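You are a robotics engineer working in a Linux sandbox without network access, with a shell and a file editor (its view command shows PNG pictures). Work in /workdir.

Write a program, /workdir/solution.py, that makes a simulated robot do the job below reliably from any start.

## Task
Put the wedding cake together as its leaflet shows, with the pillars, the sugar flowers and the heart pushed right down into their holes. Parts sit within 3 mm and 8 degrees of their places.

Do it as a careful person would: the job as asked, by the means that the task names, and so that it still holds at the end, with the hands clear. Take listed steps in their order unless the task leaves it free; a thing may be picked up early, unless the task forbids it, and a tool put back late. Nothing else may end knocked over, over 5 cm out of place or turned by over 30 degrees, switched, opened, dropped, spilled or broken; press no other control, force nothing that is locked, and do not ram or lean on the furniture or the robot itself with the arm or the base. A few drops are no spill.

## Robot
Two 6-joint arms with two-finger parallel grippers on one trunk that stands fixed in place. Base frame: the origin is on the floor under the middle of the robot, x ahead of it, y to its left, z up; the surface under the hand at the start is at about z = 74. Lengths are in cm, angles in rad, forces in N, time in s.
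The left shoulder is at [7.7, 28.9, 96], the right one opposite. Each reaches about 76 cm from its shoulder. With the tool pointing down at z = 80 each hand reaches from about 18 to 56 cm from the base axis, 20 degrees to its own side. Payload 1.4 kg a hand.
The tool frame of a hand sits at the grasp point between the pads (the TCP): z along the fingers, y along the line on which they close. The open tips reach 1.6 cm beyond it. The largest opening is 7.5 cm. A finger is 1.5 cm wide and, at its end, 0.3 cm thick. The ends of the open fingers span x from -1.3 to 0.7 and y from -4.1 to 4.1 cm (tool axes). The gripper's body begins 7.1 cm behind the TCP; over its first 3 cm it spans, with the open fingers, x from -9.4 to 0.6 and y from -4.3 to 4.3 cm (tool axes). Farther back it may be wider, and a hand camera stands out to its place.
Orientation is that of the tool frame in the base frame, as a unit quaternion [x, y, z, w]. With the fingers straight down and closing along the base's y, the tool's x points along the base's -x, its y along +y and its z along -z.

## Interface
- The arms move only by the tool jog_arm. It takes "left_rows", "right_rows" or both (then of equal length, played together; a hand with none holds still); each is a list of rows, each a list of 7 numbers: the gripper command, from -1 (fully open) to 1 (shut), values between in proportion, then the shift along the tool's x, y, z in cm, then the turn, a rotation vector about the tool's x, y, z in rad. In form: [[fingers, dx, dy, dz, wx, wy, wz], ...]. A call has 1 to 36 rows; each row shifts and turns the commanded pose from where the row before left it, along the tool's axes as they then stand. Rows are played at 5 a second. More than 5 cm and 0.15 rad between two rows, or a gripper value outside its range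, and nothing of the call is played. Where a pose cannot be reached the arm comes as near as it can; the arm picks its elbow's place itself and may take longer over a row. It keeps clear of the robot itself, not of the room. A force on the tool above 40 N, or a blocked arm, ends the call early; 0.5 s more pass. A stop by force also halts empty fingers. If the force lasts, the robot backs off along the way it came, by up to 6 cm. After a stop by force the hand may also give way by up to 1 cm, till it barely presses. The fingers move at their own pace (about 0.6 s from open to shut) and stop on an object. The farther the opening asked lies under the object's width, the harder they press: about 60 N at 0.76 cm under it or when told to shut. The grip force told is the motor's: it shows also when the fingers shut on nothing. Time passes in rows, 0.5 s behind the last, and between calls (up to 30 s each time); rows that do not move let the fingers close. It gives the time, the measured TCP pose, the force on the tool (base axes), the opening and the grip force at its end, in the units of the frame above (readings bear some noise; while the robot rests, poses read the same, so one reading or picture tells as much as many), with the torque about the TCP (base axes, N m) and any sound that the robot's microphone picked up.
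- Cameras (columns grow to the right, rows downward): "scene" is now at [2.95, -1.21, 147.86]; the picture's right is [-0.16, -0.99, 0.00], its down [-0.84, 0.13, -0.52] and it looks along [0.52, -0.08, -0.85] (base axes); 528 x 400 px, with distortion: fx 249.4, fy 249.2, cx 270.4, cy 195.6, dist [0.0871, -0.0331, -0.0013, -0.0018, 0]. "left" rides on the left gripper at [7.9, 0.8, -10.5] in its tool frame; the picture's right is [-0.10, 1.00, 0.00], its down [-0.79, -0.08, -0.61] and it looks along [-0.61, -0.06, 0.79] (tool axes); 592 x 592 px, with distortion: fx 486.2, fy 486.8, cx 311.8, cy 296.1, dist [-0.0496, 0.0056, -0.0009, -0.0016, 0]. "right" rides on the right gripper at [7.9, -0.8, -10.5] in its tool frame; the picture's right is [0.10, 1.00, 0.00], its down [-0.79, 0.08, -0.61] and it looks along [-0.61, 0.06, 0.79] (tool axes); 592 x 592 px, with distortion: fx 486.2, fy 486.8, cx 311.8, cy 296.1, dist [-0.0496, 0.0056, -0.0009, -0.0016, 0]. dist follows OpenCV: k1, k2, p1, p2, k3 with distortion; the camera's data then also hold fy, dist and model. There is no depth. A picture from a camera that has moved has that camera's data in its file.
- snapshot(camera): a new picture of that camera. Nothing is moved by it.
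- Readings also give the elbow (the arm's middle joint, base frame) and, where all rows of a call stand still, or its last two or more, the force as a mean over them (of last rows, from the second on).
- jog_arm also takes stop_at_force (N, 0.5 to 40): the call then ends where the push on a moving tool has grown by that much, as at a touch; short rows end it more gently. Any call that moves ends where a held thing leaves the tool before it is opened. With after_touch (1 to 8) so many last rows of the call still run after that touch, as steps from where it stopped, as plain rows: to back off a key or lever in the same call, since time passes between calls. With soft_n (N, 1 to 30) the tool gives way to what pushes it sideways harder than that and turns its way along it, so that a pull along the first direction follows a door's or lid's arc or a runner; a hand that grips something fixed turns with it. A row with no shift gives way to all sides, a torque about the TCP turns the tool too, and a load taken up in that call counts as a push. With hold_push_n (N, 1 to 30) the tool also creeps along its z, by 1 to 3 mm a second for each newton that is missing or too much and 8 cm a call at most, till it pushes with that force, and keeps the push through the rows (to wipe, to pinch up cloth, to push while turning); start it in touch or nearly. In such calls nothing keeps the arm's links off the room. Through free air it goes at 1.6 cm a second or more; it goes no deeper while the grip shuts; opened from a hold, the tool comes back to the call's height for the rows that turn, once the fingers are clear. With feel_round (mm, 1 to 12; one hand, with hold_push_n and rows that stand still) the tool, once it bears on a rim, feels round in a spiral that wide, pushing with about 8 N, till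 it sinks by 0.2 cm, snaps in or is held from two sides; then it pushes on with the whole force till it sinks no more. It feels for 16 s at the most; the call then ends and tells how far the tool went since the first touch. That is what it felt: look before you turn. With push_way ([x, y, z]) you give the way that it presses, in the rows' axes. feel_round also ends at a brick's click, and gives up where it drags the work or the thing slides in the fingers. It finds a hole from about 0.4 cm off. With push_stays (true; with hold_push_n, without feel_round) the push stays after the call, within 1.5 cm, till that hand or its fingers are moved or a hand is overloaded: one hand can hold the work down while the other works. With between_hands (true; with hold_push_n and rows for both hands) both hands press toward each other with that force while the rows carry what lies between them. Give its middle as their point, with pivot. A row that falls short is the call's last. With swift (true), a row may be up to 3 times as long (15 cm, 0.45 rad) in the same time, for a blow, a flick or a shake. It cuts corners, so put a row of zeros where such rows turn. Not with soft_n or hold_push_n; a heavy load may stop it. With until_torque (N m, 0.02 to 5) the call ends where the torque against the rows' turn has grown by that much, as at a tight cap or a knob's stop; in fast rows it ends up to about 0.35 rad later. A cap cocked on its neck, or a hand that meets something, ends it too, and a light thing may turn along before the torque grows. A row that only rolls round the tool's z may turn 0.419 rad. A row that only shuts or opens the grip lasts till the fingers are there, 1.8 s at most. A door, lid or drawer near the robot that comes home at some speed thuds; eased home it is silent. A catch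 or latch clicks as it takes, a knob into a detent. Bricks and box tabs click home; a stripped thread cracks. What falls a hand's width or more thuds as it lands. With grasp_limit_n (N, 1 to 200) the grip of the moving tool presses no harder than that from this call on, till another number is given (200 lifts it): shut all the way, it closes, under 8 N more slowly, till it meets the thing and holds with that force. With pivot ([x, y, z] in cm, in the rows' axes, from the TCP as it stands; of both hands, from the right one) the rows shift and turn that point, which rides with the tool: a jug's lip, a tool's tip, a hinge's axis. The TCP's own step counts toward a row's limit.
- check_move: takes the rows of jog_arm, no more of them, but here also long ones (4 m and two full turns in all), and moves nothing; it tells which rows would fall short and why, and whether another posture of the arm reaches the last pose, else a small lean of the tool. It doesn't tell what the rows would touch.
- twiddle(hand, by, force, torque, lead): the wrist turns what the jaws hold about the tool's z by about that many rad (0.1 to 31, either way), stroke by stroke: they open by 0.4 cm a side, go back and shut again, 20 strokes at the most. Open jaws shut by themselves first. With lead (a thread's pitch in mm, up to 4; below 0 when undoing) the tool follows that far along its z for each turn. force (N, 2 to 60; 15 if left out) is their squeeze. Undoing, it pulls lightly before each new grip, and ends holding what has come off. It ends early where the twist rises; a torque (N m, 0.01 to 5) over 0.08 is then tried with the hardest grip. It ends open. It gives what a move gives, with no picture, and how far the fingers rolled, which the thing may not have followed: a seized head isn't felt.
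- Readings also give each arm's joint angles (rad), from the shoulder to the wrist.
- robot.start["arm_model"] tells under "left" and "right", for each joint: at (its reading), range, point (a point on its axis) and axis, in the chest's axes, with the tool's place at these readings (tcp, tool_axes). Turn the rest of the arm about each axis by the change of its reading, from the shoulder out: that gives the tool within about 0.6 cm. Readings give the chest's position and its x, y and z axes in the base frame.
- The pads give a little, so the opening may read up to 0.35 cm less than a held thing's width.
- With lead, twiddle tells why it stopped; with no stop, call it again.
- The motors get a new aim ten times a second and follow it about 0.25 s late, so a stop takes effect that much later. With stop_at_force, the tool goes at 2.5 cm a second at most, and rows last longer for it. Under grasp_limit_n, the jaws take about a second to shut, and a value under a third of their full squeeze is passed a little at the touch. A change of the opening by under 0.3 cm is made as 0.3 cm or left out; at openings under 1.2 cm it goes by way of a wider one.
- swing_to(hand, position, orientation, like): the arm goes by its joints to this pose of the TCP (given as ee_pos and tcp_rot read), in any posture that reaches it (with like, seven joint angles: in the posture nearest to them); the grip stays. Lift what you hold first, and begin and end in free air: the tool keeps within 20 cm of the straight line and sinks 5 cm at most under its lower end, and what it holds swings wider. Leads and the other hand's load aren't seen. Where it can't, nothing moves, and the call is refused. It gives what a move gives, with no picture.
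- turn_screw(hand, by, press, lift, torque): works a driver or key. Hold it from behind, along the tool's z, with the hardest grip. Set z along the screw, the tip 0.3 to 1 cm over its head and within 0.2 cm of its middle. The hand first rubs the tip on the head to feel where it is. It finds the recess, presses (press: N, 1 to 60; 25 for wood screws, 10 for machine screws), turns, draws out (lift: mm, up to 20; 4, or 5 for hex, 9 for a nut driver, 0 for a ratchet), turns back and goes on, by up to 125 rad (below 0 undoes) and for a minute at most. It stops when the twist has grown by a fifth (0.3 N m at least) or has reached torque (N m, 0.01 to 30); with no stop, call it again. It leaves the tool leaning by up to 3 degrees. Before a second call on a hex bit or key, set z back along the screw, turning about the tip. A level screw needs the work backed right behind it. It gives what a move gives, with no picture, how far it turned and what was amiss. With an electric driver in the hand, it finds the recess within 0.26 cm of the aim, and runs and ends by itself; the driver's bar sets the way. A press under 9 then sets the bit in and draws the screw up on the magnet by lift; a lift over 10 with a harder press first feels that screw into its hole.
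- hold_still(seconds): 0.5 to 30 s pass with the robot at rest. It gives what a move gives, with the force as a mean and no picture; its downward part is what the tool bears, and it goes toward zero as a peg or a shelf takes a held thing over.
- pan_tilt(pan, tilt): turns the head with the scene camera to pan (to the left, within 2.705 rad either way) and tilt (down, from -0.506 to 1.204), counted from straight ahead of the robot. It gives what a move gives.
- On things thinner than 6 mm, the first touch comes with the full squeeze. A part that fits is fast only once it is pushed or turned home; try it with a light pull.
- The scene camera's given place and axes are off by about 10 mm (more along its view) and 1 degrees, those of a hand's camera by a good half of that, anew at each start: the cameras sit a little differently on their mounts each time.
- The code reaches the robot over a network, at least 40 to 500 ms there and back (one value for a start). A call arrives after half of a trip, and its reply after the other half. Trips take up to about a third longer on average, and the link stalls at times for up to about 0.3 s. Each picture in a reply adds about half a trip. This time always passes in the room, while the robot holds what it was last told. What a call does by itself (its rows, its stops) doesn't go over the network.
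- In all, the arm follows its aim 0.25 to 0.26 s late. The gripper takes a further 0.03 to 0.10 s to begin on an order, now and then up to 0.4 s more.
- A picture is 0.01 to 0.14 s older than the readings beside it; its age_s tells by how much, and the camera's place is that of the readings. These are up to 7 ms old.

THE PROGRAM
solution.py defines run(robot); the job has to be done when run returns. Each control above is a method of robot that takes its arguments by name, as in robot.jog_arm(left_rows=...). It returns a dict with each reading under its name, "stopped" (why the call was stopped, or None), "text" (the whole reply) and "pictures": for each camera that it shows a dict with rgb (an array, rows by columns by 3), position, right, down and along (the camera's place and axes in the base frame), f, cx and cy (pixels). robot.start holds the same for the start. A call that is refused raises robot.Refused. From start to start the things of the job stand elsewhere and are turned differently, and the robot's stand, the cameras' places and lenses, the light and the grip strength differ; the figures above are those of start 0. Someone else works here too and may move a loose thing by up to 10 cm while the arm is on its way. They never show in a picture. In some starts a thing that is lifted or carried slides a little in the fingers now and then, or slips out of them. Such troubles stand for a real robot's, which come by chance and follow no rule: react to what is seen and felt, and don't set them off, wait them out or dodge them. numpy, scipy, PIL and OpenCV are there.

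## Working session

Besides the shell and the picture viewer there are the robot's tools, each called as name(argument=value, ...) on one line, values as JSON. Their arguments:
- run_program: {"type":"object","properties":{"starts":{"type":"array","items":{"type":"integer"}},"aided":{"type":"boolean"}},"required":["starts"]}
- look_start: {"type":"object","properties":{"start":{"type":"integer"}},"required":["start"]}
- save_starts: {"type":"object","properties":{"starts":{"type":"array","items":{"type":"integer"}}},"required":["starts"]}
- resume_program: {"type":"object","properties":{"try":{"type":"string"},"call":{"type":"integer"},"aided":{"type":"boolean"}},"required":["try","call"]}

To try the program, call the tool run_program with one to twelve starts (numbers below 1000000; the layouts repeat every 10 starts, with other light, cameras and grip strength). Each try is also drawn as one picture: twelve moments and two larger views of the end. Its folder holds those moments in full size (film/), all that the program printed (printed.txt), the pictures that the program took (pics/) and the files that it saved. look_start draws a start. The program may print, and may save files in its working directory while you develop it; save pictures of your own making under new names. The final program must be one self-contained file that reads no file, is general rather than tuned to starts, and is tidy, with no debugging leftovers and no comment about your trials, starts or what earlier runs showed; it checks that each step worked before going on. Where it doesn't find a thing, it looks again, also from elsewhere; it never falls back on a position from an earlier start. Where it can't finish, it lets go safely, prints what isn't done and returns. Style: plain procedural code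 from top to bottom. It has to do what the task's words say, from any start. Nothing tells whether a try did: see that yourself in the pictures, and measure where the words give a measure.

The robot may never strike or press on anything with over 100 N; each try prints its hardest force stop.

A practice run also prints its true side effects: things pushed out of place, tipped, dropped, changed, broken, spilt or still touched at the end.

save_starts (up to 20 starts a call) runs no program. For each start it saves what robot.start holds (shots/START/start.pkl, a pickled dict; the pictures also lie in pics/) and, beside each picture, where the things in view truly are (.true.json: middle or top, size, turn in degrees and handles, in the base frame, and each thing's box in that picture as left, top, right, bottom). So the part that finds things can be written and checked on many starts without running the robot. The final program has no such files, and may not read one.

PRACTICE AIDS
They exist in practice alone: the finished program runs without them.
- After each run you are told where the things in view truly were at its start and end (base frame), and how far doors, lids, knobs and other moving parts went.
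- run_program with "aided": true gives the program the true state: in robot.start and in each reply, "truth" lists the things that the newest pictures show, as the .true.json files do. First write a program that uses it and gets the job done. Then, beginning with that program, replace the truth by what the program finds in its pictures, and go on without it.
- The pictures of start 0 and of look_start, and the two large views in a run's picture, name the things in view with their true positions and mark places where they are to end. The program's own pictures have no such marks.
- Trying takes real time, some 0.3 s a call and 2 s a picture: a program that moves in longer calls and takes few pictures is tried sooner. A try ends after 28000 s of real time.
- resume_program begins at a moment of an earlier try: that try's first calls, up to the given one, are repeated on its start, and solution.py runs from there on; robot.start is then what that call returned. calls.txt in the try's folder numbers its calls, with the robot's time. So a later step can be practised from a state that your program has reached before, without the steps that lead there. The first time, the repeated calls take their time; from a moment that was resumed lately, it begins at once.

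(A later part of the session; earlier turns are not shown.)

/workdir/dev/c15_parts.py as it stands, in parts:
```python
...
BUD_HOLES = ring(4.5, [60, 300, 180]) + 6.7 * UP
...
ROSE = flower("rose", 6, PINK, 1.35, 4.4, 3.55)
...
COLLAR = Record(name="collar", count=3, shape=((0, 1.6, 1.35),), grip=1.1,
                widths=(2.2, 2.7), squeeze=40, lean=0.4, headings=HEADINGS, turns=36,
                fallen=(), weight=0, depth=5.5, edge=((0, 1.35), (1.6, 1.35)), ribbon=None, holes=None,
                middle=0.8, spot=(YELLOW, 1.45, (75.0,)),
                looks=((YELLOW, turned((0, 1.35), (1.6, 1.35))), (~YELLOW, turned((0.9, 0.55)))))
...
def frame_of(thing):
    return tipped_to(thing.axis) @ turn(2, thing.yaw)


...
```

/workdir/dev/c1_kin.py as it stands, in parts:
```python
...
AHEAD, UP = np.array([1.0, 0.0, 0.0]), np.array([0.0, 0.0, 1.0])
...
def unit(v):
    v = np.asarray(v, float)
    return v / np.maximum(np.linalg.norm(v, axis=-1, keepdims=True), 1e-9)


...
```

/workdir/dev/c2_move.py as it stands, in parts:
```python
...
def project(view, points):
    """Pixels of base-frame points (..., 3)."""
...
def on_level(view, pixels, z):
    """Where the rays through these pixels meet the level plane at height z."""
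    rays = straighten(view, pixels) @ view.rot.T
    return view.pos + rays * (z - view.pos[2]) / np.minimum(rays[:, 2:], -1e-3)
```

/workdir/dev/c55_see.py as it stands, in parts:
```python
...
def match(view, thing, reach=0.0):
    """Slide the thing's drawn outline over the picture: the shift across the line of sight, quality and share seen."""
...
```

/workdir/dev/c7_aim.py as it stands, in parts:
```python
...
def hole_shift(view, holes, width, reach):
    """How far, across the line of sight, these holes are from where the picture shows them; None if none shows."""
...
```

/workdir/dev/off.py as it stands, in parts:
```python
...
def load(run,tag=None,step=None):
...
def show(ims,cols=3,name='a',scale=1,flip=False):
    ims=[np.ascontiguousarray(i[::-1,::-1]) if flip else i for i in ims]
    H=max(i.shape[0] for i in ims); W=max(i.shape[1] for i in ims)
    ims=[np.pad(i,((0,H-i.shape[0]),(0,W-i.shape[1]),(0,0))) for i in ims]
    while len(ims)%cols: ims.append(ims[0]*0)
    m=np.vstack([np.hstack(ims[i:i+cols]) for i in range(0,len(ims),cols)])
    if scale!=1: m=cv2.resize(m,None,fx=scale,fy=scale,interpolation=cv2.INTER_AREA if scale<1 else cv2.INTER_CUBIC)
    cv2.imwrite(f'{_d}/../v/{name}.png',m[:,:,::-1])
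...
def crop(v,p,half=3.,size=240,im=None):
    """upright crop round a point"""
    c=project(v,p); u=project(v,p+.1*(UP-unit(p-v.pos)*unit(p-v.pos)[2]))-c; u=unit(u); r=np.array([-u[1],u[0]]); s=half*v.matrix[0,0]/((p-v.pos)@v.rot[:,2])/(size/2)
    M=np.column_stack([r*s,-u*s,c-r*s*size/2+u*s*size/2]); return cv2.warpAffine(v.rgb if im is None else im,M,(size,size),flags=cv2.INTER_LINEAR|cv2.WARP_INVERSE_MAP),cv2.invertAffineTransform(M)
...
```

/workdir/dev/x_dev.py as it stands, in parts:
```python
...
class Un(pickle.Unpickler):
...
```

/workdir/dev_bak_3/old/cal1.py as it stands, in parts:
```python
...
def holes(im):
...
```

run_program(starts=[93,96,97,98,99])

```text
start 93: the program ran to its end; ended at 1724 s after 1009 calls; force stops 0; side effects: none; picture: runs/072_start93/film.png
truly, at the start (base frame, cm): bottom cake tier middle [45.5, -5.0, 78.1], turned -90.0 degrees; middle cake tier middle [50.0, 17.9, 78.7], turned -71.0 degrees; top cake tier middle [31.9, 24.1, 76.6], turned -147.0 degrees; cake pillar middle [37.3, 36.9, 80.7], turned -97.0 degrees; pillar collar middle [62.3, 21.3, 74.8], turned -114.0 degrees; cake pillar middle [43.2, 36.2, 80.7], turned -97.0 degrees; pillar collar middle [32.2, 10.3, 74.8], turned 9.0 degrees; cake pillar middle [49.2, 35.6, 80.7], turned -97.0 degrees; pillar collar middle [29.9, 35.9, 74.8], turned 8.0 degrees; sugar rose middle [49.6, -43.0, 76.2], turned 149.0 degrees; sugar rose middle [50.2, -24.1, 76.2], turned -104.0 degrees; sugar rose middle [28.6, -50.0, 75.0], turned -96.0 degrees; sugar rose middle [27.5, 4.6, 76.2], turned -7.0 degrees; sugar rose middle [32.9, -42.2, 76.1], turned 58.0 degrees; sugar rose middle [43.8, -28.0, 77.0], turned -90.0 degrees; sugar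 rosebud middle [28.7, -4.0, 76.1], turned -23.0 degrees
truly, at the end (base frame, cm): bottom cake tier middle [45.7, -4.9, 78.1], turned -90.0 degrees; middle cake tier middle [45.7, -4.5, 91.6], turned 155.0 degrees; top cake tier middle [45.7, -4.5, 95.9], turned 163.0 degrees; pillar collar middle [43.3, -0.9, 83.0], turned -125.0 degrees; pillar collar middle [43.5, -8.8, 83.0], turned -26.0 degrees; sugar rose middle [45.7, 3.2, 82.0], turned -162.0 degrees; sugar rose middle [38.8, -0.9, 82.0], turned -121.0 degrees; sugar rose middle [38.7, -9.0, 82.0], turned 6.0 degrees; sugar rose middle [45.7, -13.0, 82.0], turned -112.0 degrees; sugar rosebud middle [47.6, -0.4, 93.0], turned -41.0 degrees; sugar rosebud middle [48.3, -8.3, 93.0], turned 66.0 degrees; sugar rosebud middle [41.2, -4.9, 93.0], turned -63.0 degrees; heart topper middle [45.6, -4.5, 99.7], turned -90.0 degrees; flower holder middle [38.3, -30.6, 75.6], turned -90.0 degrees; pillar holder middle [43.3, 36.2, 75.7], turned -97.0 degrees; leaflet middle [63.2, -40.6, 87.3], turned -91.0 degrees

start 96: the program ran to its end; ended at 1649 s after 970 calls; force stops 0; side effects: none; picture: runs/072_start96/film.png
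truly, at the start (base frame, cm): bottom cake tier middle [49.3, 6.1, 78.1], turned -90.0 degrees; middle cake tier middle [63.0, 28.4, 78.7], turned -179.0 degrees; top cake tier middle [49.8, 24.4, 76.6], turned 62.0 degrees; cake pillar middle [36.1, 37.4, 80.7], turned -88.0 degrees; pillar collar middle [31.5, 29.7, 74.8], turned -158.0 degrees; cake pillar middle [42.1, 37.7, 80.7], turned -88.0 degrees; pillar collar middle [37.5, 24.1, 74.8], turned 128.0 degrees; cake pillar middle [48.1, 37.9, 80.7], turned -88.0 degrees; pillar collar middle [30.2, 13.3, 74.8], turned -157.0 degrees; sugar rose middle [32.3, 6.9, 76.2], turned 127.0 degrees; sugar rose middle [48.2, -36.0, 75.3], turned -177.0 degrees; sugar rose middle [27.6, -26.1, 76.2], turned 63.0 degrees; sugar rose middle [45.5, -10.3, 76.2], turned -50.0 degrees; sugar rose middle [28.0, -14.4, 76.2], turned -105.0 degrees; sugar rosebud middle [31.4, -0.1, 76.1], turned 132.0 degrees; sugar rosebud middle [41.5, -41.6, 76.0], turned -66.0 degrees
truly, at the end (base frame, cm): bottom cake tier middle [49.3, 6.0, 78.1], turned -90.0 degrees; middle cake tier middle [63.0, 28.4, 78.7], turned -179.0 degrees; top cake tier middle [49.8, 24.4, 76.6], turned 62.0 degrees; cake pillar middle [47.1, 2.1, 81.4], turned -128.0 degrees; pillar collar middle [47.1, 2.1, 83.0], turned 178.0 degrees; cake pillar middle [53.9, 6.0, 81.4], turned -124.0 degrees; pillar collar middle [54.0, 6.0, 83.0], turned 107.0 degrees; cake pillar middle [47.0, 10.1, 81.4], turned -126.0 degrees; pillar collar middle [47.0, 10.2, 83.0], turned -134.0 degrees; sugar rose middle [56.4, 10.0, 82.0], turned 158.0 degrees; sugar rose middle [48.2, -36.0, 75.3], turned -177.0 degrees; sugar rose middle [56.3, 1.9, 82.0], turned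 137.0 degrees; sugar rose middle [49.3, -2.1, 82.0], turned -110.0 degrees; sugar rose middle [49.4, 14.1, 82.0], turned 15.0 degrees; sugar rose middle [42.3, 10.1, 82.0], turned -67.0 degrees; sugar rosebud middle [31.4, -0.1, 76.1], turned 132.0 degrees

start 97: the program ran to its end; ended at 3094 s after 1674 calls; force stops 0; side effects: none; picture: runs/072_start97/film.png
truly, at the start (base frame, cm): bottom cake tier middle [50.5, -10.0, 78.1], turned -90.0 degrees; middle cake tier middle [62.8, 11.8, 78.7], turned -82.0 degrees; top cake tier middle [40.9, 16.7, 76.6], turned 132.0 degrees; pillar collar middle [34.4, -11.3, 74.8], turned -151.0 degrees; pillar collar middle [47.0, 27.5, 74.8], turned -179.0 degrees; pillar collar middle [31.9, 18.3, 74.8], turned -123.0 degrees; sugar rose middle [54.5, -51.9, 76.2], turned -64.0 degrees; sugar rose middle [50.3, -25.3, 75.3], turned 56.0 degrees; sugar rose middle [32.5, -40.5, 76.2], turned 63.0 degrees; sugar rose middle [55.0, -25.1, 76.2], turned -8.0 degrees; sugar rose middle [30.7, -47.3, 76.2], turned -67.0 degrees; sugar rose middle [54.8, -37.5, 76.2], turned 79.0 degrees; sugar rosebud middle [35.4, -52.5, 76.1], turned 131.0 degrees; sugar rosebud middle [33.0, -23.2, 76.0], turned 155.0 degrees; large sugar rose middle [34.0, -17.4, 76.6], turned 102.0 degrees; heart topper middle [49.5, -40.1, 78.4], turned -90.0 degrees
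truly, at the end (base frame, cm): bottom cake tier middle [56.9, -9.9, 78.1], turned -86.0 degrees; middle cake tier middle [57.2, -10.6, 91.7], turned -85.0 degrees; top cake tier middle [40.9, 16.7, 76.6], turned 132.0 degrees; pillar collar middle [55.0, -14.1, 83.0], turned -154.0 degrees; cake pillar middle [54.2, -5.9, 83.0], turned -95.0 degrees; pillar collar middle [54.2, -5.9, 83.0], turned 158.0 degrees; sugar rose middle [50.2, -14.4, 82.0], turned 5.0 degrees; sugar rose middle [56.3, -1.8, 82.0], turned 140.0 degrees; sugar rose middle [63.5, -5.3, 82.0], turned -23.0 degrees; sugar rose middle [57.5, -18.0, 82.0], turned -12.0 degrees; sugar rose middle [49.6, -6.3, 82.0], turned 126.0 degrees; sugar rosebud middle [35.4, -52.5, 76.1], turned 131.0 degrees; sugar rosebud middle [47.0, -58.1, 76.0], turned 108.0 degrees; sugar rosebud middle [33.0, -23.2, 76.0], turned 155.0 degrees; heart topper middle [49.5, -40.3, 78.4], turned -90.0 degrees; pillar holder middle [61.1, 29.1, 75.7], turned -107.0 degrees

start 98: the program ran to its end; ended at 2540 s after 1297 calls; force stops 0; side effects: none; picture: runs/072_start98/film.png
truly, at the start (base frame, cm): bottom cake tier middle [45.5, 0.0, 78.1], turned -90.0 degrees; middle cake tier middle [60.3, 20.8, 78.7], turned 1.0 degrees; top cake tier middle [36.4, 37.5, 76.6], turned -75.0 degrees; cake pillar middle [48.1, 41.0, 80.7], turned -106.0 degrees; pillar collar middle [29.3, 13.7, 74.8], turned -113.0 degrees; cake pillar middle [53.8, 39.4, 80.7], turned -106.0 degrees; pillar collar middle [38.2, 27.0, 74.8], turned 25.0 degrees; cake pillar middle [59.6, 37.7, 80.7], turned -106.0 degrees; pillar collar middle [28.3, 29.6, 74.8], turned -126.0 degrees; sugar rose middle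 [39.1, -19.7, 77.0], turned 34.0 degrees; sugar rose middle [50.6, -19.4, 76.2], turned 98.0 degrees; sugar rose middle [26.8, -36.4, 76.2], turned 91.0 degrees; sugar rose middle [32.6, -46.6, 76.2], turned -152.0 degrees; sugar rose middle [39.4, -44.8, 76.2], turned 169.0 degrees; sugar rose middle [28.3, -31.0, 76.2], turned -180.0 degrees; sugar rosebud middle [49.8, -35.4, 76.0], turned -69.0 degrees
truly, at the end (base frame, cm): bottom cake tier middle [52.1, 2.3, 78.1], turned -89.0 degrees; middle cake tier middle [52.2, 2.2, 91.5], turned 30.0 degrees; top cake tier middle [52.3, 2.3, 95.9], turned -127.0 degrees; pillar collar middle [49.8, 6.2, 83.0], turned -90.0 degrees; cake pillar middle [49.8, 6.2, 81.4], turned -146.0 degrees; pillar collar middle [49.9, -1.7, 83.0], turned -119.0 degrees; sugar rose middle [45.1, 6.3, 82.0], turned 55.0 degrees; sugar rose middle [52.2, -5.8, 82.0], turned -168.0 degrees; sugar rose middle [52.1, 10.3, 82.0], turned -43.0 degrees; sugar rose middle [59.2, -1.6, 82.0], turned -141.0 degrees; sugar rose middle [45.2, -1.8, 82.0], turned 163.0 degrees; sugar rosebud middle [47.7, 2.2, 92.9], turned -67.0 degrees; sugar rosebud middle [54.5, 6.2, 92.9], turned 110.0 degrees; sugar rosebud middle [54.6, -1.8, 92.9], turned -35.0 degrees; heart topper middle [52.3, 2.3, 99.7], turned -88.0 degrees; flower holder middle [39.0, -27.5, 75.6], turned -90.0 degrees

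start 99: the program ran to its end; ended at 1932 s after 1111 calls; force stops 0; side effects: none; picture: runs/072_start99/film.png
truly, at the start (base frame, cm): bottom cake tier middle [45.5, 0.0, 78.1], turned -90.0 degrees; middle cake tier middle [48.5, 21.1, 78.7], turned 86.0 degrees; top cake tier middle [46.5, 46.3, 76.6], turned -103.0 degrees; cake pillar middle [40.9, 37.2, 80.7], turned -96.0 degrees; pillar collar middle [28.3, 43.3, 74.8], turned 23.0 degrees; cake pillar middle [46.8, 36.6, 80.7], turned -96.0 degrees; pillar collar middle [29.3, 17.8, 74.8], turned -54.0 degrees; cake pillar middle [52.8, 36.0, 80.7], turned -96.0 degrees; pillar collar middle [35.6, 16.6, 74.8], turned -68.0 degrees; sugar rose middle [27.6, -10.5, 76.2], turned -29.0 degrees; sugar rose middle [25.3, -28.1, 76.2], turned -44.0 degrees; sugar rose middle [50.9, -31.7, 75.3], turned 120.0 degrees; sugar rose middle [43.0, -15.3, 76.2], turned -2.0 degrees; sugar rose middle [32.1, -44.8, 76.2], turned 162.0 degrees; sugar rosebud middle [27.7, -1.8, 76.1], turned 39.0 degrees; sugar rosebud middle [31.8, -41.6, 76.0], turned 177.0 degrees
truly, at the end (base frame, cm): bottom cake tier middle [45.6, 0.0, 78.1], turned -90.0 degrees; middle cake tier middle [45.7, -0.1, 91.5], turned 30.0 degrees; top cake tier middle [45.8, -0.1, 95.9], turned -175.0 degrees; pillar collar middle [43.2, 4.0, 83.0], turned -67.0 degrees; cake pillar middle [43.3, 3.9, 81.4], turned -137.0 degrees; pillar collar middle [43.3, -4.1, 83.0], turned -63.0 degrees; sugar rose middle [52.5, 4.0, 82.0], turned 3.0 degrees; sugar rose middle [45.6, -8.1, 82.0], turned -77.0 degrees; sugar rose middle [38.6, -4.1, 82.0], turned 78.0 degrees; sugar rose middle [45.6, 8.1, 82.0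], turned -82.0 degrees; sugar rose middle [38.6, 4.0, 82.0], turned -57.0 degrees; sugar rosebud middle [48.0, 3.9, 92.9], turned 19.0 degrees; sugar rosebud middle [48.0, -4.0, 92.9], turned 71.0 degrees; sugar rosebud middle [41.1, 0.0, 92.9], turned -24.0 degrees; heart topper middle [45.8, -0.1, 99.7], turned -91.0 degrees; flower holder middle [39.0, -27.5, 75.6], turned -90.0 degrees
```

```bash
cd /workdir; dev/sm 072; W=165 dev/st 072_start93 13 'last look|pinch ' 60
```

```text
072_start93  5:iig+ 6:iFig+ 12:igLig+ 15:ig-+ 19: | last 19 call 1007 t 1713.80 cpu 103.50
072_start96  11:FiFiFig+ 12:FF=FAIL | last 12 call 843 t 1446.70 cpu 103.06
072_start97  1:iiig+ 3:Fiig+ 9:iig+ 11:igLigLig+ 12:iiigLig+ 13:ig!PFig--+Bg+Bg+Bg-+Bg!PFFiFFF=FAIL | last 13 call 876 t 1632.80 cpu 95.54
072_start98  0:ig-------PLFi!!!!!!igLig+ 13:ig+Bg+ 15:igPLFig+ 16:igLig+ 19: | last 19 call 1295 t 2529.60 cpu 156.72
072_start99  11:igLig+ 12:igLig+ 13:igiFig-+ 16:iFig+ 17:igLig+ 19: | last 19 call 1109 t 1921.20 cpu 124.22
=== CHECKPOINT 13 call 714 t 1232.40 cpu 76.28
FETCH middle tier [45.67 -5.39 87.70] left:[-11.60 -10.30 1.80 2.10 1.90 1.80 1.70 1.50] right:[-9.50 1.70 2.10 2.10 2.00 1.80 1.70 1.50]
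  back off left 1.40 [1.83 2.33 2.97 3.74 4.57 5.42]
  inspect left (middle tier [50.24 17.61 73.99] [.00 .00 1.00] 0.00 0.85) was [50.06 17.76 77.97] 
  yaw 19.02
  plan 9.16 0 left t 1256.20
  at grip [.01 -.11 -.05] [2.00 -.50 -.50]
  over (2.06 -90.11) t 1295.60
    turn 1.70 yaw -118.25 
  watch ([.57 .79 -.22] 25.12 2.69) t 1303.50
    swag (0.75 2.81) yaw -117.58 cake -0.11 
    sight r [-.21 .12 -.17] 0.41 moved [.02 -.03 -.25] tip [-.19 .06 2.00] axis [-.27 .02 .96]
  watch ([.97 -.02 -.24] 31.55 2.00) t 1308.60
    swag (0.20 3.18) yaw -117.44 cake -0.11 
    sight r [-.02 -.03 -.06] 0.40 moved [-.03 -.54 -.17] tip [-.54 -.46 1.98] axis [-.23 .01 .97]
   aim 0 miss [-.22 -.35 .12] twist [.00 -.03 -.05] doubt 0.07 
    turn -1.70 yaw -121.76 
    swag (-0.00 3.04) yaw -120.06 cake -0.11 
    sight r [-.02 -.03 -.06] 0.40 moved [-.00 .04 -.02] tip [-.41 -.16 1.94] axis [-.27 .02 .96]
  watch ([-.11 .97 -.21] 25.69 2.18) t 1319.70
    swag (-0.64 3.62) yaw -120.68 cake -0.11 
    sight r [-.08 -.01 .01] 0.40 moved [-.01 -.00 .03] tip [-.46 -.12 1.87] axis [-.28 .04 .96]
   aim 1 miss [-.15 -.01 .01] twist [.01 .02 .01] doubt 0.05 
    turn -0.44 yaw -120.90 
    swag (-0.50 3.82) yaw -120.96 cake -0.11 
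    sight r [-.08 -.01 .01] 0.41 moved [-.08 -.01 .00] tip [-.44 -.06 1.52] axis [-.28 .04 .96]
   aim 2 miss [-.09 .03 .00] twist [.01 .02 .01] doubt 0.06 
   sink 0.00 0.06 -0.07 [-2.20 .70 -5.70]
   sunk [-.17 .12 -.59] [-.01 .01 -.00] [-2.20 .70 -5.70] 0.96 
    swag (-0.05 3.95) yaw -120.81 cake -0.11 
    sight r [-.08 -.01 .01] 0.40 moved [-.02 .00 .04] tip [-.64 .12 -.12] axis [-.26 .02 .97]
   check 0.58 [-.10 .06 .00] [-.02 .01 -.00]
   preload [-.53 .01 -.93] [-.02 .02 -.01] [4.30 -3.70 .80] 0.96 
   caged [-.02 -.20 -.71] [-.04 .03 -.01] [1.20 .00 .60] 1.45 
   (level [-.02 -.02 1.00]) [1.50 .10 -.42] [-.01 .02 -.00] [.50 -.40 1.00] 1.45 
  TRY 0 [-.76 .45 -.21] IN 1.45 t 1333.90
  holes (None None None)
  SITS None 
  holes ([.60 -.25 .03] [.42 -.19 .09] [.63 -.01 .12])
  SITS [-.55 .15 -.08] 
  holes ([.18 -.24 .24] [.14 -.01 .15] [.41 -.02 .28])
  SITS [-.24 .09 -.22] 
RESULT 13 middle tier True
```

```bash
cd /workdir; W=165 dev/st 072_start96 12 'sight|aim|watch' 30; grep -c found runs/072_start96/log.txt; grep 'found (rose ' runs/072_start96/log.txt
```

```text
=== CHECKPOINT 12 call 843 t 1446.70 cpu 103.06
FETCH rose [41.54 2.01 82.20] left:[1.60 1.70 1.70 1.50 1.30 1.20 1.10 .40] right:[1.60 1.70 1.70 1.50 1.30 1.20 1.10 .20]
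  FIND AGAIN rose None 1
  candidates ()
  FIND AGAIN rose None 1
  candidates ()
RESULT 12 rose False
17
  found (rose [27.29 -14.33 74.01] [.00 .00 1.00] 0.00 0.65)
  found (rose [26.94 -26.28 73.98] [.00 .00 1.00] 0.00 0.65)
  found (rose [44.78 -10.20 74.00] [.00 .00 1.00] 0.00 0.62)
  found (rose [31.74 6.80 74.02] [.00 .00 1.00] 0.00 0.57)
```

```bash
cd /workdir; W=150 dev/st 072_start97 13 'last look|pinch |swag|turn|watch|sight|  sink|aim [0-1]' 90 | cut -c1-140; W=150 dev/st 072_start98 13 'last look|pinch |swag|turn|watch|sight|  sink|aim [0-1]' 22
```

```text
=== CHECKPOINT 13 call 876 t 1632.80 cpu 95.54
FETCH middle tier [50.79 -10.28 87.70] left:[-11.60 -11.50 -11.30 -10.00 2.00 1.80 1.70 1.50] right:[-9.90 .60 2.10 2.10 2.00 1.80 1.70 1.50
  inspect left (middle tier [63.23 11.66 73.96] [.00 .00 1.00] 0.00 0.78) was [62.77 11.75 77.99] 
  yaw 8.23
  plan 8.05 0 left t 1653.00
  at grip [-.01 -.07 -.06] [-1.10 .80 .00]
!! jog_arm 1717.10 stopped in row 8 (left hand): the held thing left the tool; the commanded pose is now the  ['heard: thud', 'stopped in ro
  over False t 1718.00
  PUT FAILED True 0.00
  follow cake [.24 -.32 .02] 0.64 3
  FIND AGAIN middle tier [58.34 5.21 99.13] 1
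  candidates ()
FETCH middle tier [50.79 -10.28 87.70] left:[-11.60 -11.50 -11.30 -10.00 2.00 1.80 1.70 1.50] right:[-9.90 .60 2.10 2.10 2.00 1.80 1.70 1.50
  inspect left (middle tier [58.84 16.42 73.99] [.00 .00 1.00] 0.00 0.81) was [58.60 16.17 78.00] 
  yaw 12.29
  plan 9.13 0 right t 1760.80
  at grip [.03 .04 -.02] [-1.20 -1.90 -.30]
  over (2.18 29.96) t 1818.10
   aim 2 miss [-.00 -.07 .00] twist [-.00 -.04 -.00] doubt 0.10 
   sunk [.93 .28 -.16] [.01 -.02 -.01] [-3.30 -1.20 -3.90] 0.87 
   check 0.18 [.95 .16 .00] [.02 -.01 -.00]
  TRY 0 [1.23 -.39 .24] out 0.87 t 1854.60
   aim 2 miss [.02 .12 .00] twist [-.00 .00 -.01] doubt 0.04 
   aim 3 miss [.02 -.04 .00] twist [.00 .00 -.00] doubt 0.13 
   sunk [.29 .08 -.29] [-.02 -.01 .00] [-2.00 -.60 -2.40] 0.87 
   check 0.25 [.31 -.00 .00] [-.01 .01 .00]
  TRY 1 [.58 -.56 .16] out 0.87 t 1909.10
   sunk [-.03 .14 -.84] [.02 .00 -.00] [-.40 -.20 -5.40] 0.87 
   check 0.83 [.14 .05 .00] [.02 .00 -.00]
   preload [-.07 -.45 -.93] [.03 -.01 -.01] [-3.40 .80 -1.80] 0.87 
   caged [-.22 -.17 -.85] [.03 -.01 -.01] [-.70 1.00 .30] 1.45 
   (level [-.07 -.03 1.00]) [-1.06 1.59 -1.08] [.03 .01 -.00] [1.60 1.20 -.50] 1.48 
  TRY 2 [.97 -.49 -.89] IN 1.48 t 1941.30
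  holes (None None None)
  SITS None 
  holes ([-.10 .64 -.39] [-.10 .07 -.15] [-.09 .62 -.46])
  SITS None 
  holes ([-.48 .29 -.36] [-.19 .04 -.06] [-.53 .36 -.31])
  SITS [.40 -.23 .24] 
  holes ([-.35 .73 .06] [-.06 .08 -.05] [-.32 .86 .09])
  SITS None 
  holes ([-.07 .67 -.35] [-.06 .05 -.10] [-.06 .67 -.44])
  SITS None 
  holes ([-.22 .52 -.37] [-.23 -.13 -.16] [-.22 .54 -.41])
  SITS None 
  holes ([-.55 .55 -.42] [-.28 .13 -.13] [-.57 .61 -.39])
  SITS None 
  TAKE BACK
  at grip [.06 -.01 .13] [.40 .30 -.30]
  over (2.19 22.55) t 2021.70
   aim 2 miss [-.01 .00 .00] twist [-.00 -.03 -.01] doubt 0.06 
   sunk [-.16 -.01 -.71] [.03 -.00 -.01] [-.50 -.30 -4.80] 0.87 
   check 0.70 [-.03 .03 .00] [.03 -.00 -.00]
   preload [-.30 -.47 -.89] [.04 -.01 -.01] [-.20 .80 -1.00] 0.87 
   caged [-.35 -.31 -.76] [.04 -.02 -.01] [.00 .70 -.20] 1.48 
   (level [-.15 -.06 .99]) [-1.27 1.63 -.84] [.03 -.00 -.00] [-1.60 -.90 .10] 1.45 
  TRY 3 [1.53 .04 -.58] IN 1.45 t 2066.40
  holes (None None [-.03 .71 .09])
  SITS None 
  back off right 0.16 [1.01 1.91 2.82 3.67 4.42 5.19]
  holes ([-.11 .62 -.32] [-.13 -.01 -.13] [-.09 .65 -.41])
  SITS None 
  holes ([-.51 .40 -.36] [-.29 .02 -.02] [-.56 .48 -.34])
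  SITS None 
  holes ([-.40 .80 -.01] [-.12 .15 -.10] [-.37 .95 .03])
  SITS None 
  holes ([-.48 .32 .42] [-.27 .13 .12] [-.21 .43 .56])
  SITS None 
  holes ([-.27 .72 -.26] [-.17 .01 -.17] [-.25 .81 -.31])
  SITS None 
  holes ([-.50 .45 -.39] [-.31 .05 -.06] [-.56 .53 -.38])
  SITS None 
  TAKE BACK
  at grip [-.05 .00 -.04] [-.90 -.50 -.30]
  over (2.18 20.32) t 2177.30
   aim 2 miss [-.03 .01 .00] twist [-.00 .02 .01] doubt 0.08 
   sunk [-.11 -.01 -.57] [-.01 -.01 -.00] [-1.00 -.70 -4.20] 0.87 
   check 0.57 [.03 .04 .00] [-.02 -.01 -.00]
   preload [-.17 -.36 -.76] [-.00 -.01 -.00] [-3.00 .10 -2.70] 0.87 
   caged [-.31 .05 -.65] [-.00 -.02 -.00] [-1.20 1.20 .30] 1.45 
   (level [-.00 .00 1.00]) [-1.00 1.74 -.56] [-.01 -.01 -.00] [1.20 .50 .60] 1.45 
  TRY 4 [-.00 -.62 -.39] IN 1.45 t 2225.40
  holes (None None None)
  SITS None 
  holes ([-.51 .29 -.32] [-.39 -.04 .02] [-.60 .42 -.32])
  SITS None 
  holes ([-.23 .82 -.21] [-.12 .10 -.17] [-.18 .92 -.28])
  SITS None 
  holes ([-.35 .76 .04] [-.10 .10 -.09] [-.35 .95 .06])
  SITS None 
=== CHECKPOINT 13 call 909 t 1770.00 cpu 116.72
FETCH middle tier [52.14 2.67 87.70] left:[-11.60 -10.50 1.50 2.10 2.00 1.80 1.70 1.60] right:[-11.60 -11.50 -10.60 1.90 2.00 1.80 1.70 1.60]
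  inspect left (middle tier [60.25 21.50 74.01] [.00 .00 1.00] 0.00 0.75) was [60.18 21.37 77.95] 
  yaw -28.15
  plan 9.09 0 left t 1791.20
  at grip [.03 .05 -.11] [1.40 .30 -.20]
  over (2.19 -28.33) t 1823.00
   sunk [-.09 .14 -.65] [-.00 .01 -.00] [2.00 -.40 -2.90] 0.99 
   check 0.67 [-.02 .10 .00] [-.00 .01 -.00]
   preload [-.08 .45 -.75] [-.00 .01 -.00] [.90 -1.10 -3.20] 0.99 
   caged [-.32 .12 -.60] [.01 .02 -.01] [.70 -1.50 .90] 1.50 
   (level [-.00 -.01 1.00]) [-.91 -1.32 -.34] [-.02 .00 .00] [-1.00 .70 .40] 1.44 
  TRY 0 [.10 .82 -.10] IN 1.44 t 1857.50
  holes (None None None)
  SITS None 
  holes ([-.52 -.09 -.33] [-.58 -.15 -.38] [-.55 -.23 -.28])
  SITS [.55 .16 .33] 
  holes ([-.17 -.56 -.24] [-.36 -.50 -.26] [-.33 -.53 -.19])
  SITS [.29 .53 .23] 
  holes ([-.47 -.75 -.03] [-.64 -.54 -.07] [-.53 -.49 .06])
  SITS [.55 .59 .01] 
  holes ([-.08 -.32 -.37] [-.23 -.41 -.46] [-.22 -.38 -.44])
```

```bash
cd /workdir; dev/o <<'E'
ims=[]
for run in ('072_start93','072_start98','072_start97'):
    V=load(run,'tier',13)[:4]; w=Record(**Un(open('runs/%s/w13.pkl'%run,'rb')).load()[0])
    if run.endswith('97'): w.cake=[56.6,-9.9]
    ims+=[crop(v,np.array([*w.cake[:2],89.5]),8,320)[0] for v in V]
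show(ims,4)
E
```

```text
(no output)
```

View /workdir/v/a.png

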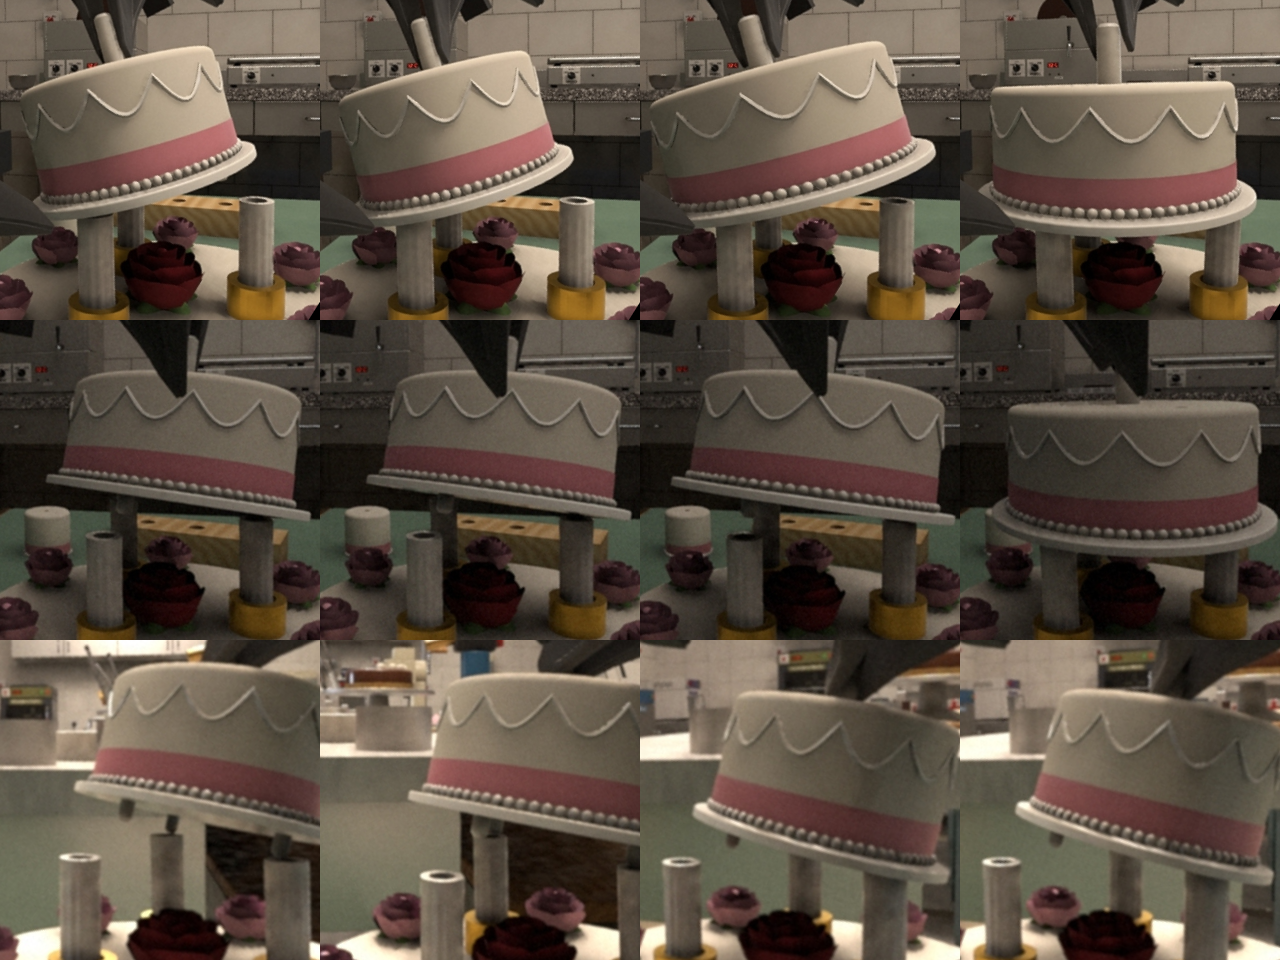

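```bash
cd /workdir; for r in runs/071_* runs/072_* runs/069_*; do echo $r $(awk '/CHECKPOINT 13 /,/RESULT 13/' $r/log.txt | grep -E 'sunk|preload|caged|\(level|TRY|TAKE|check' | sed -E 's/^ +//; s/ \(T.*//; s/\] \[[^]]*\] \[[^]]*\]/]/; s/TRY.*(IN|out).*/\1|/; s/check ([0-9.-]+) .*/d\1/; s/preload/p/; s/caged/c/; s/sunk/s/;s/level //' | head -16 | tr '\n' ' ' | cut -c1-330); done; dev/o <<'E'
ims=[]
for run,k in (('072_start98',0),('072_start97',2)):
    V=load(run,'tier',13)[k:k+4]; w=Record(**Un(open('runs/%s/w13.pkl'%run,'rb')).load()[0])
    print([unit(np.array([*w.cake[:2],89])-v.pos) for v in V[:1]])
    for v in V:
        im=crop(v,np.array([*w.cake[:2],88.3]),7.5,640)[0][200:420]; ims.append(np.uint8(255*(im/255.)**.55))
show([ims[i] for i in (0,4,1,5,2,6,3,7)],2)
E
```

```text
runs/071_start104 s [-.10 -.06 -.56] 0.97 d0.57 p [-.15 .28 -.71] 0.97 c [-.38 -.12 -.54] 1.48 ([.01 .00 1.00]) [-1.25 -1.88 -.52] 1.48 IN|
runs/071_start90 s [.66 -.62 -.11] 0.95 d0.11 out| out| s [-.05 -.49 -.12] 0.95 d0.11 out| out| out| out| out| s [-.21 .09 -.72] 0.95 d0.72 p [-.35 -.05 -.87] 0.95 c [-.09 -.17 -.71] 1.46 ([-.00 -.01 1.00]) [1.73 -.12 -.73] 1.46
runs/071_start91 s [-.08 .09 -.70] 0.97 d0.70 p [-.29 .15 -.80] 0.97 c [.08 -.02 -.63] 1.48 ([.02 -.01 1.00]) [2.12 -.05 -.57] 1.48 IN|
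runs/071_start92 s [-.16 .19 -.66] 1.00 d0.65 p [-.45 -.02 -.73] 1.00 c [-.16 -.18 -.61] 1.51 ([-.00 .00 1.00]) [2.03 .04 -.35] 1.51 IN|
runs/071_start95 s [-.15 .11 -.74] 0.99 d0.71 p [-.13 .12 -.71] 0.99 c [-.08 -.12 -.55] 1.51 ([.01 .01 1.00]) [-1.34 -1.84 -.82] 1.48 IN|
runs/072_start93 s [-.17 .12 -.59] 0.96 d0.58 p [-.53 .01 -.93] 0.96 c [-.02 -.20 -.71] 1.45 ([-.02 -.02 1.00]) [1.50 .10 -.42] 1.45 IN|
runs/072_start96
runs/072_start97 s [.93 .28 -.16] 0.87 d0.18 out| s [.29 .08 -.29] 0.87 d0.25 out| s [-.03 .14 -.84] 0.87 d0.83 p [-.07 -.45 -.93] 0.87 c [-.22 -.17 -.85] 1.45 ([-.07 -.03 1.00]) [-1.06 1.59 -1.08] 1.48 IN| TAKE BACK s [-.16 -.01 -.71] 0.87 d0.70 p [-.30 -.47 -.89] 0.87
runs/072_start98 s [-.09 .14 -.65] 0.99 d0.67 p [-.08 .45 -.75] 0.99 c [-.32 .12 -.60] 1.50 ([-.00 -.01 1.00]) [-.91 -1.32 -.34] 1.44 IN| TAKE BACK s [-.10 -.06 -.71] 1.01 d0.74 p [-.08 .33 -.85] 1.01 c [-.25 -.07 -.64] 1.42 ([-.01 .04 1.00]) [-.88 -1.37 -.93] 1.47 IN|
runs/072_start99 out| s [-.13 .12 -.74] 1.02 d0.67 p [-.60 .18 -.78] 1.00 c [.01 .23 -.54] 1.51 ([-.01 .01 1.00]) [2.14 -.17 -.15] 1.50 IN|
runs/069_start50 s [-.04 -.05 -.91] 0.93 d0.91 p [-.46 -.27 -.91] 0.93 c [-.27 -.33 -.77] 1.46 ([.01 -.00 1.00]) [1.90 -.27 -.56] 1.46 IN|
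runs/069_start51 out| out| s [-.08 .04 -.59] 0.95 d0.59 p [-.29 .10 -.97] 0.96 c [.28 -.09 -.78] 1.46 ([.03 .01 1.00]) [1.95 -.17 -.63] 1.48 IN|
runs/069_start53 s [-.07 -.02 -.58] 0.97 d0.63 p [-.08 -.48 -.75] 0.96 c [-.15 -.18 -.60] 1.47 ([-.01 .00 1.00]) [-.97 1.57 -.64] 1.46 IN|
runs/069_start54 s [-.08 .11 -.77] 0.97 d0.76 p [-.06 .38 -.85] 0.97 c [-.22 .11 -.60] 1.48 ([-.00 .00 1.00]) [-1.26 -1.71 -.67] 1.48 IN|
runs/069_start56 s [-.15 .03 -.59] 1.04 d0.59 p [-.52 -.03 -.96] 1.04 c [.06 -.13 -.79] 1.44 ([.01 .00 1.00]) [1.52 -.05 -.82] 1.48 IN|
runs/069_start57 s [-.10 .13 -.55] 0.98 d0.53 p [-.18 .32 -.74] 0.98 c [-.14 .02 -.55] 1.50 ([-.00 .01 1.00]) [-1.10 -1.85 -.29] 1.50 IN|
[array([-0.07,  0.98, -0.19])]
[array([ 0.97,  0.19, -0.16])]
```

View /workdir/v/a.png

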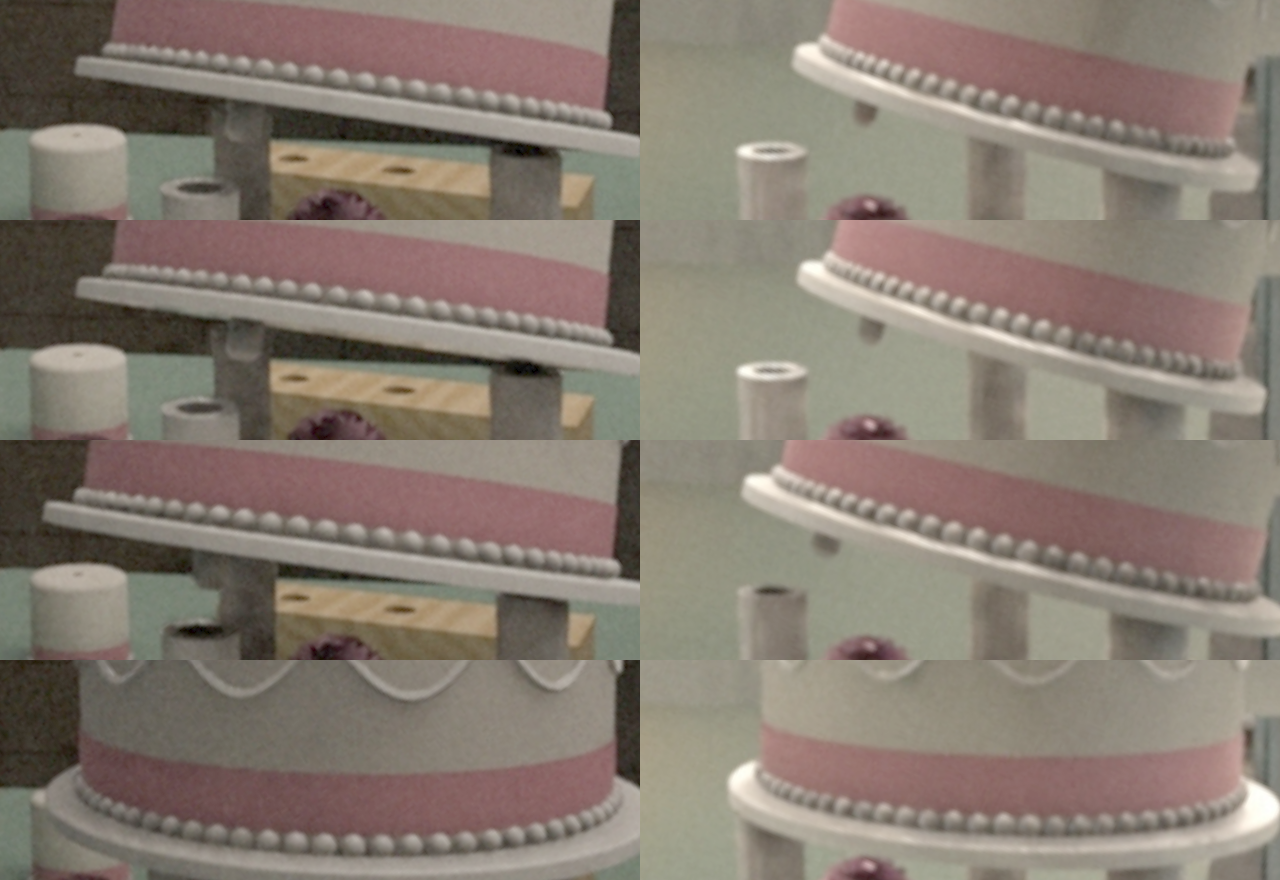

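```bash
cd /workdir; for r in runs/072_start97 runs/072_start99 runs/072_start93; do echo $r; awk '/CHECKPOINT 13 /,/RESULT 13/' $r/log.txt | grep -E '  pinch|lifted|not reach|FAILS' | cut -c1-110 | head -14; done; dev/o <<'E'
import glob
for run in sorted(glob.glob('runs/066_*')+glob.glob('runs/07[12]_*')):
    V=load(run[5:],'sits',13)
    if not V: continue
    w=Record(**Un(open(run+'/w13.pkl','rb')).load()[0]); out=[]
    for v in V[:9]:
        t=th(v.thing); holes=t.foot+BUD_HOLES@frame_of(t).T
        E=[hole_shift(v,[h],.6,1.2) for h in holes]
        if any(e is None for e in E): continue
        seen=on_level(v,project(v,holes-np.array(E)),holes[0,2]); a=(holes-holes.mean(0))@[1,1j,0]; b=(seen-seen.mean(0))@[1,1j,0]
        c=(b@a.conj())/(a@a.conj()); d=(b@a)/(a@a.conj())
        M=[match(v,r,1.2) for r in w.things if r.seated and r.kind in (ROSE,COLLAR)]
        S=np.array([m[0] for m in M if m[1]>.45 and m[2]>.9]); ray=unit(t.foot+3*UP-v.pos); side=unit(np.cross(UP,ray))
        off=-np.mean(E,0)-(np.median(S,0) if len(S) else np.nan)
        out.append('y%.1f s%.2f d%.2f o%.2f/%.2f n%d|'%(np.degrees(np.angle(c)),abs(c),abs(d),off@side,off@np.cross(ray,side),len(S)))
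    print(run[5:],' '.join(out[:5] if run[-2:]!='98' else out))
E
```

```text
runs/072_start97
  pinch 1.16/8.3 hangs
  pinch 1.07/5.1 hangs
  pinch 1.01/4.2 1.01/4.6 1.01/4.9 1.01/4.8 1.01/4.9
  pinch 1.07/4.1 hangs
  pinch 1.07/4.6 hangs
  pinch 0.99/6.5 0.99/6.2 0.99/6.1 0.99/6.0 0.99/5.9
  lifted gap 0.99 6.20 lean 0.87 pinch [.08 -.00 1.00] 
  pinch 1.07/4.0 hangs
  pinch 0.90/29.4 0.78/24.5
  pinch 0.90/5.3 0.90/4.0 0.90/5.2 0.90/4.5 0.90/5.0
  pinch 0.90/18.2 0.84/7.0 0.87/6.3 0.87/6.8 0.87/7.4
  lifted gap 0.87 6.70 lean 1.05 pinch [.26 .00 .99] 
  pinch 0.96/10.3 0.90/7.1 0.87/6.1 0.87/5.8 0.87/5.6
  lifted gap 0.87 5.70 lean 0.98 pinch [-.05 -.00 1.03] 
runs/072_start99
  pinch 0.00/0.1 0.00/0.1 0.00/0.0 0.00/0.1 0.00/0.2
  pinch 0.00/0.1 0.00/0.1 0.00/0.1 0.00/0.0 0.00/0.0
  pinch 0.00/42.0
  pinch 0.00/5.0 0.00/4.5 0.00/4.8 0.00/4.3 0.00/4.4
  pinch 0.00/24.7
  pinch 0.00/32.7
  pinch 0.00/43.5
  pinch 0.00/7.2 0.00/7.2 0.00/7.2 0.00/7.4 0.00/7.4
  lifted gap 0.00 7.40 lean 0.70 pinch [-.01 -.00 1.12] 
  pinch 1.00/4.2 1.00/4.2 1.00/4.5 1.00/4.2 1.00/4.5
  pinch 1.00/6.4 1.00/5.1 0.99/5.3 0.99/5.6 0.99/4.9
  lifted gap 0.99 3.90 lean 0.70 pinch [-.09 -.00 1.04] 
runs/072_start93
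  pinch 1.04/4.9 1.01/4.9 1.01/3.4 0.99/9.1 0.96/7.3
  lifted gap 0.96 6.70 lean 0.70 pinch [-.22 -.00 1.01] 
066_start80 y-0.1 s0.93 d0.08 onan/nan n0|
066_start81 y-0.4 s1.02 d0.01 o-0.02/-0.20 n1|
066_start82 y-0.5 s1.02 d0.00 o-0.04/-0.23 n2|
066_start83 y0.1 s1.01 d0.00 onan/nan n0|
066_start85 y-0.7 s0.96 d0.06 onan/nan n0|
066_start86 y-0.0 s0.95 d0.12 onan/nan n0| y5.9 s0.90 d0.19 onan/nan n0| y7.4 s1.04 d0.12 o1.00/-0.07 n1| y4.5 s0.91 d0.17 onan/nan n0| y7.8 s0.95 d0.18 onan/nan n0|
066_start87 y-0.0 s1.01 d0.00 onan/nan n0|
066_start88 y0.4 s1.02 d0.01 onan/nan n0|
066_start89 y0.4 s0.98 d0.01 o0.02/-0.25 n1|
066_start94 y-0.9 s0.96 d0.08 onan/nan n0| y4.3 s0.98 d0.10 o0.37/0.43 n1| y1.2 s1.15 d0.22 onan/nan n0| y4.0 s0.97 d0.08 onan/nan n0| y2.1 s0.95 d0.09 o0.21/0.53 n1|
071_start104 y0.1 s1.02 d0.00 o0.03/-0.17 n2|
071_start90 y-0.0 s1.01 d0.00 o0.03/-0.21 n2|
071_start91 y-0.0 s1.02 d0.00 o0.07/-0.09 n1|
071_start92 y0.1 s1.02 d0.00 o0.02/-0.18 n2|
071_start95 y-0.0 s1.02 d0.00 o0.07/-0.13 n1|
072_start93 y1.7 s1.01 d0.01 o0.60/-0.28 n1| y0.7 s1.03 d0.01 o0.00/-0.67 n1|
072_start97 y1.0 s0.96 d0.06 o-0.18/0.19 n1| y0.8 s0.96 d0.06 o0.30/-0.09 n1| y1.4 s0.95 d0.06 o-0.35/-0.34 n2| y1.1 s0.95 d0.06 o-0.30/-0.01 n1| y1.1 s0.96 d0.06 o-0.30/0.20 n1|
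072_start98 y0.1 s1.01 d0.01 o-0.41/0.33 n2| y0.7 s1.02 d0.02 o0.62/0.11 n2| y1.0 s1.02 d0.01 o0.70/-0.17 n1| y0.8 s1.01 d0.02 o0.16/0.25 n1| y0.0 s1.01 d0.01 o-0.31/0.28 n2| y0.7 s1.02 d0.02 o0.52/0.04 n1| y-0.5 s1.01 d0.00 o-0.04/-0.24 n2|
072_start99 y0.4 s1.01 d0.00 o-0.12/-0.27 n1|
```

```bash
cd /workdir; sed -n '/^def survey/,$p' dev/c6_start.py; sed -n '/^def find_parts/,$p' dev/c55_see.py
```

```text
def survey(world):
    """Find the table's extent, the fixtures and the parts."""
    views = sweep(world, (-13, 5), (9, 22, 36, 48), 38)
    find_fixtures(world, views)
    views += sweep(world, (-16, -3, 9), (15, 31, 47), 32)
    grid = grid_around(*world.cake[:2], 25, 62)
    world.table = cv2.convexHull(np.float32(grid[cv2.blur(top_view(views, grid, TABLE_Z, GREEN), (7, 7)) > 0.7][:, :2]))
    del world.fixtures["unknown"]
    find_parts(world, views, grid)


def find_again(world, kind, near=None):
    """Search for missing parts of a kind: round the place where one was last seen, then all over the table."""
    on_cake = (CAKE_TOP + 1.2, MIDDLE_TOP + 1.2)
    say('  FIND AGAIN', kind.name, near, missing(world, kind))  #D
    if near is not None and missing(world, kind):
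        places = np.maximum(near[:2] + ring(7, (45, 135, 225, 315))[:, :2], [22, -99])
        find_parts(world, scan(world, places, 32), grid_around(*near[:2], 16, 16), on_cake)
    if missing(world, kind):
        shift = world.random.uniform(-3, 3)
        views = sweep(world, np.array([-16, -3, 10]) + shift, np.array([5, 17, 29, 41, 53]) + shift, 32)
        find_parts(world, views, grid_around(*world.cake[:2], 25, 62), on_cake, 0.3 if loose(world, kind) else 0.14)
def find_parts(world, views, grid, on_cake=(), least=0.3):
    """Add the missing parts that the views show within the grid, on the table and at these levels on the cake."""
    if not views:
        return
    fixtures = solids_of(world, [thing for thing in world.things if thing.seated])
    on_table = cv2.blur(top_view(views, grid, TABLE_Z, GREEN | BLUE), (25, 25)) > 0.12
    found = []
    for kind in KINDS:
        if not missing(world, kind):
            continue
        colour, radius, levels = kind.spot
        levels += () if colour & WHITE else on_cake
        scores = np.array([stands_out(top_view(views, grid, z, colour), 0, 0, radius, 1 + radius / 4)
                           * (norm(grid[..., :2] - world.cake[:2]) < 10 if z in on_cake else on_table)
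                           * (distance_to(fixtures, grid + z * UP) > 0) for z in levels])
        guesses = []
        if kind is PILLAR:
            x, y, yaw = world.fixtures["rack"][0][:3]
            guesses = [np.array([x + slot * np.cos(yaw), y + slot * np.sin(yaw), levels[-1]]) for slot in (-6, 0, 6)]
        while len(guesses) < missing(world, kind) + 3 + 4 * (colour & YELLOW > 0) and scores.max() > 0.12:
            level, row, column = np.unravel_index(scores.argmax(), scores.shape)
            scores[:, norm(grid - grid[row, column]) < 1.6 * radius + 0.3] = 0
            guesses.append(grid[row, column] + levels[level] * UP)
        for middle in guesses:
            thing = make_thing(kind, middle - kind.middle * UP)
            if not any(overlap(thing, other) for other in world.things):
                found.append(fit_thing(world, thing, views, 1.2))
    for thing in sorted(found, key=lambda thing: -thing.quality):
        others = world.things + world.refuted * int(thing.quality < 0.3)
        if thing.quality > least and missing(world, thing.kind) and not any(overlap(thing, other) for other in others):
            world.things.append(thing)
    say('  candidates', [(t.kind.name, middle_of(t), float(t.quality)) for t in found if t.quality > .2 and not any(t is o for o in world.things)])  #D
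```

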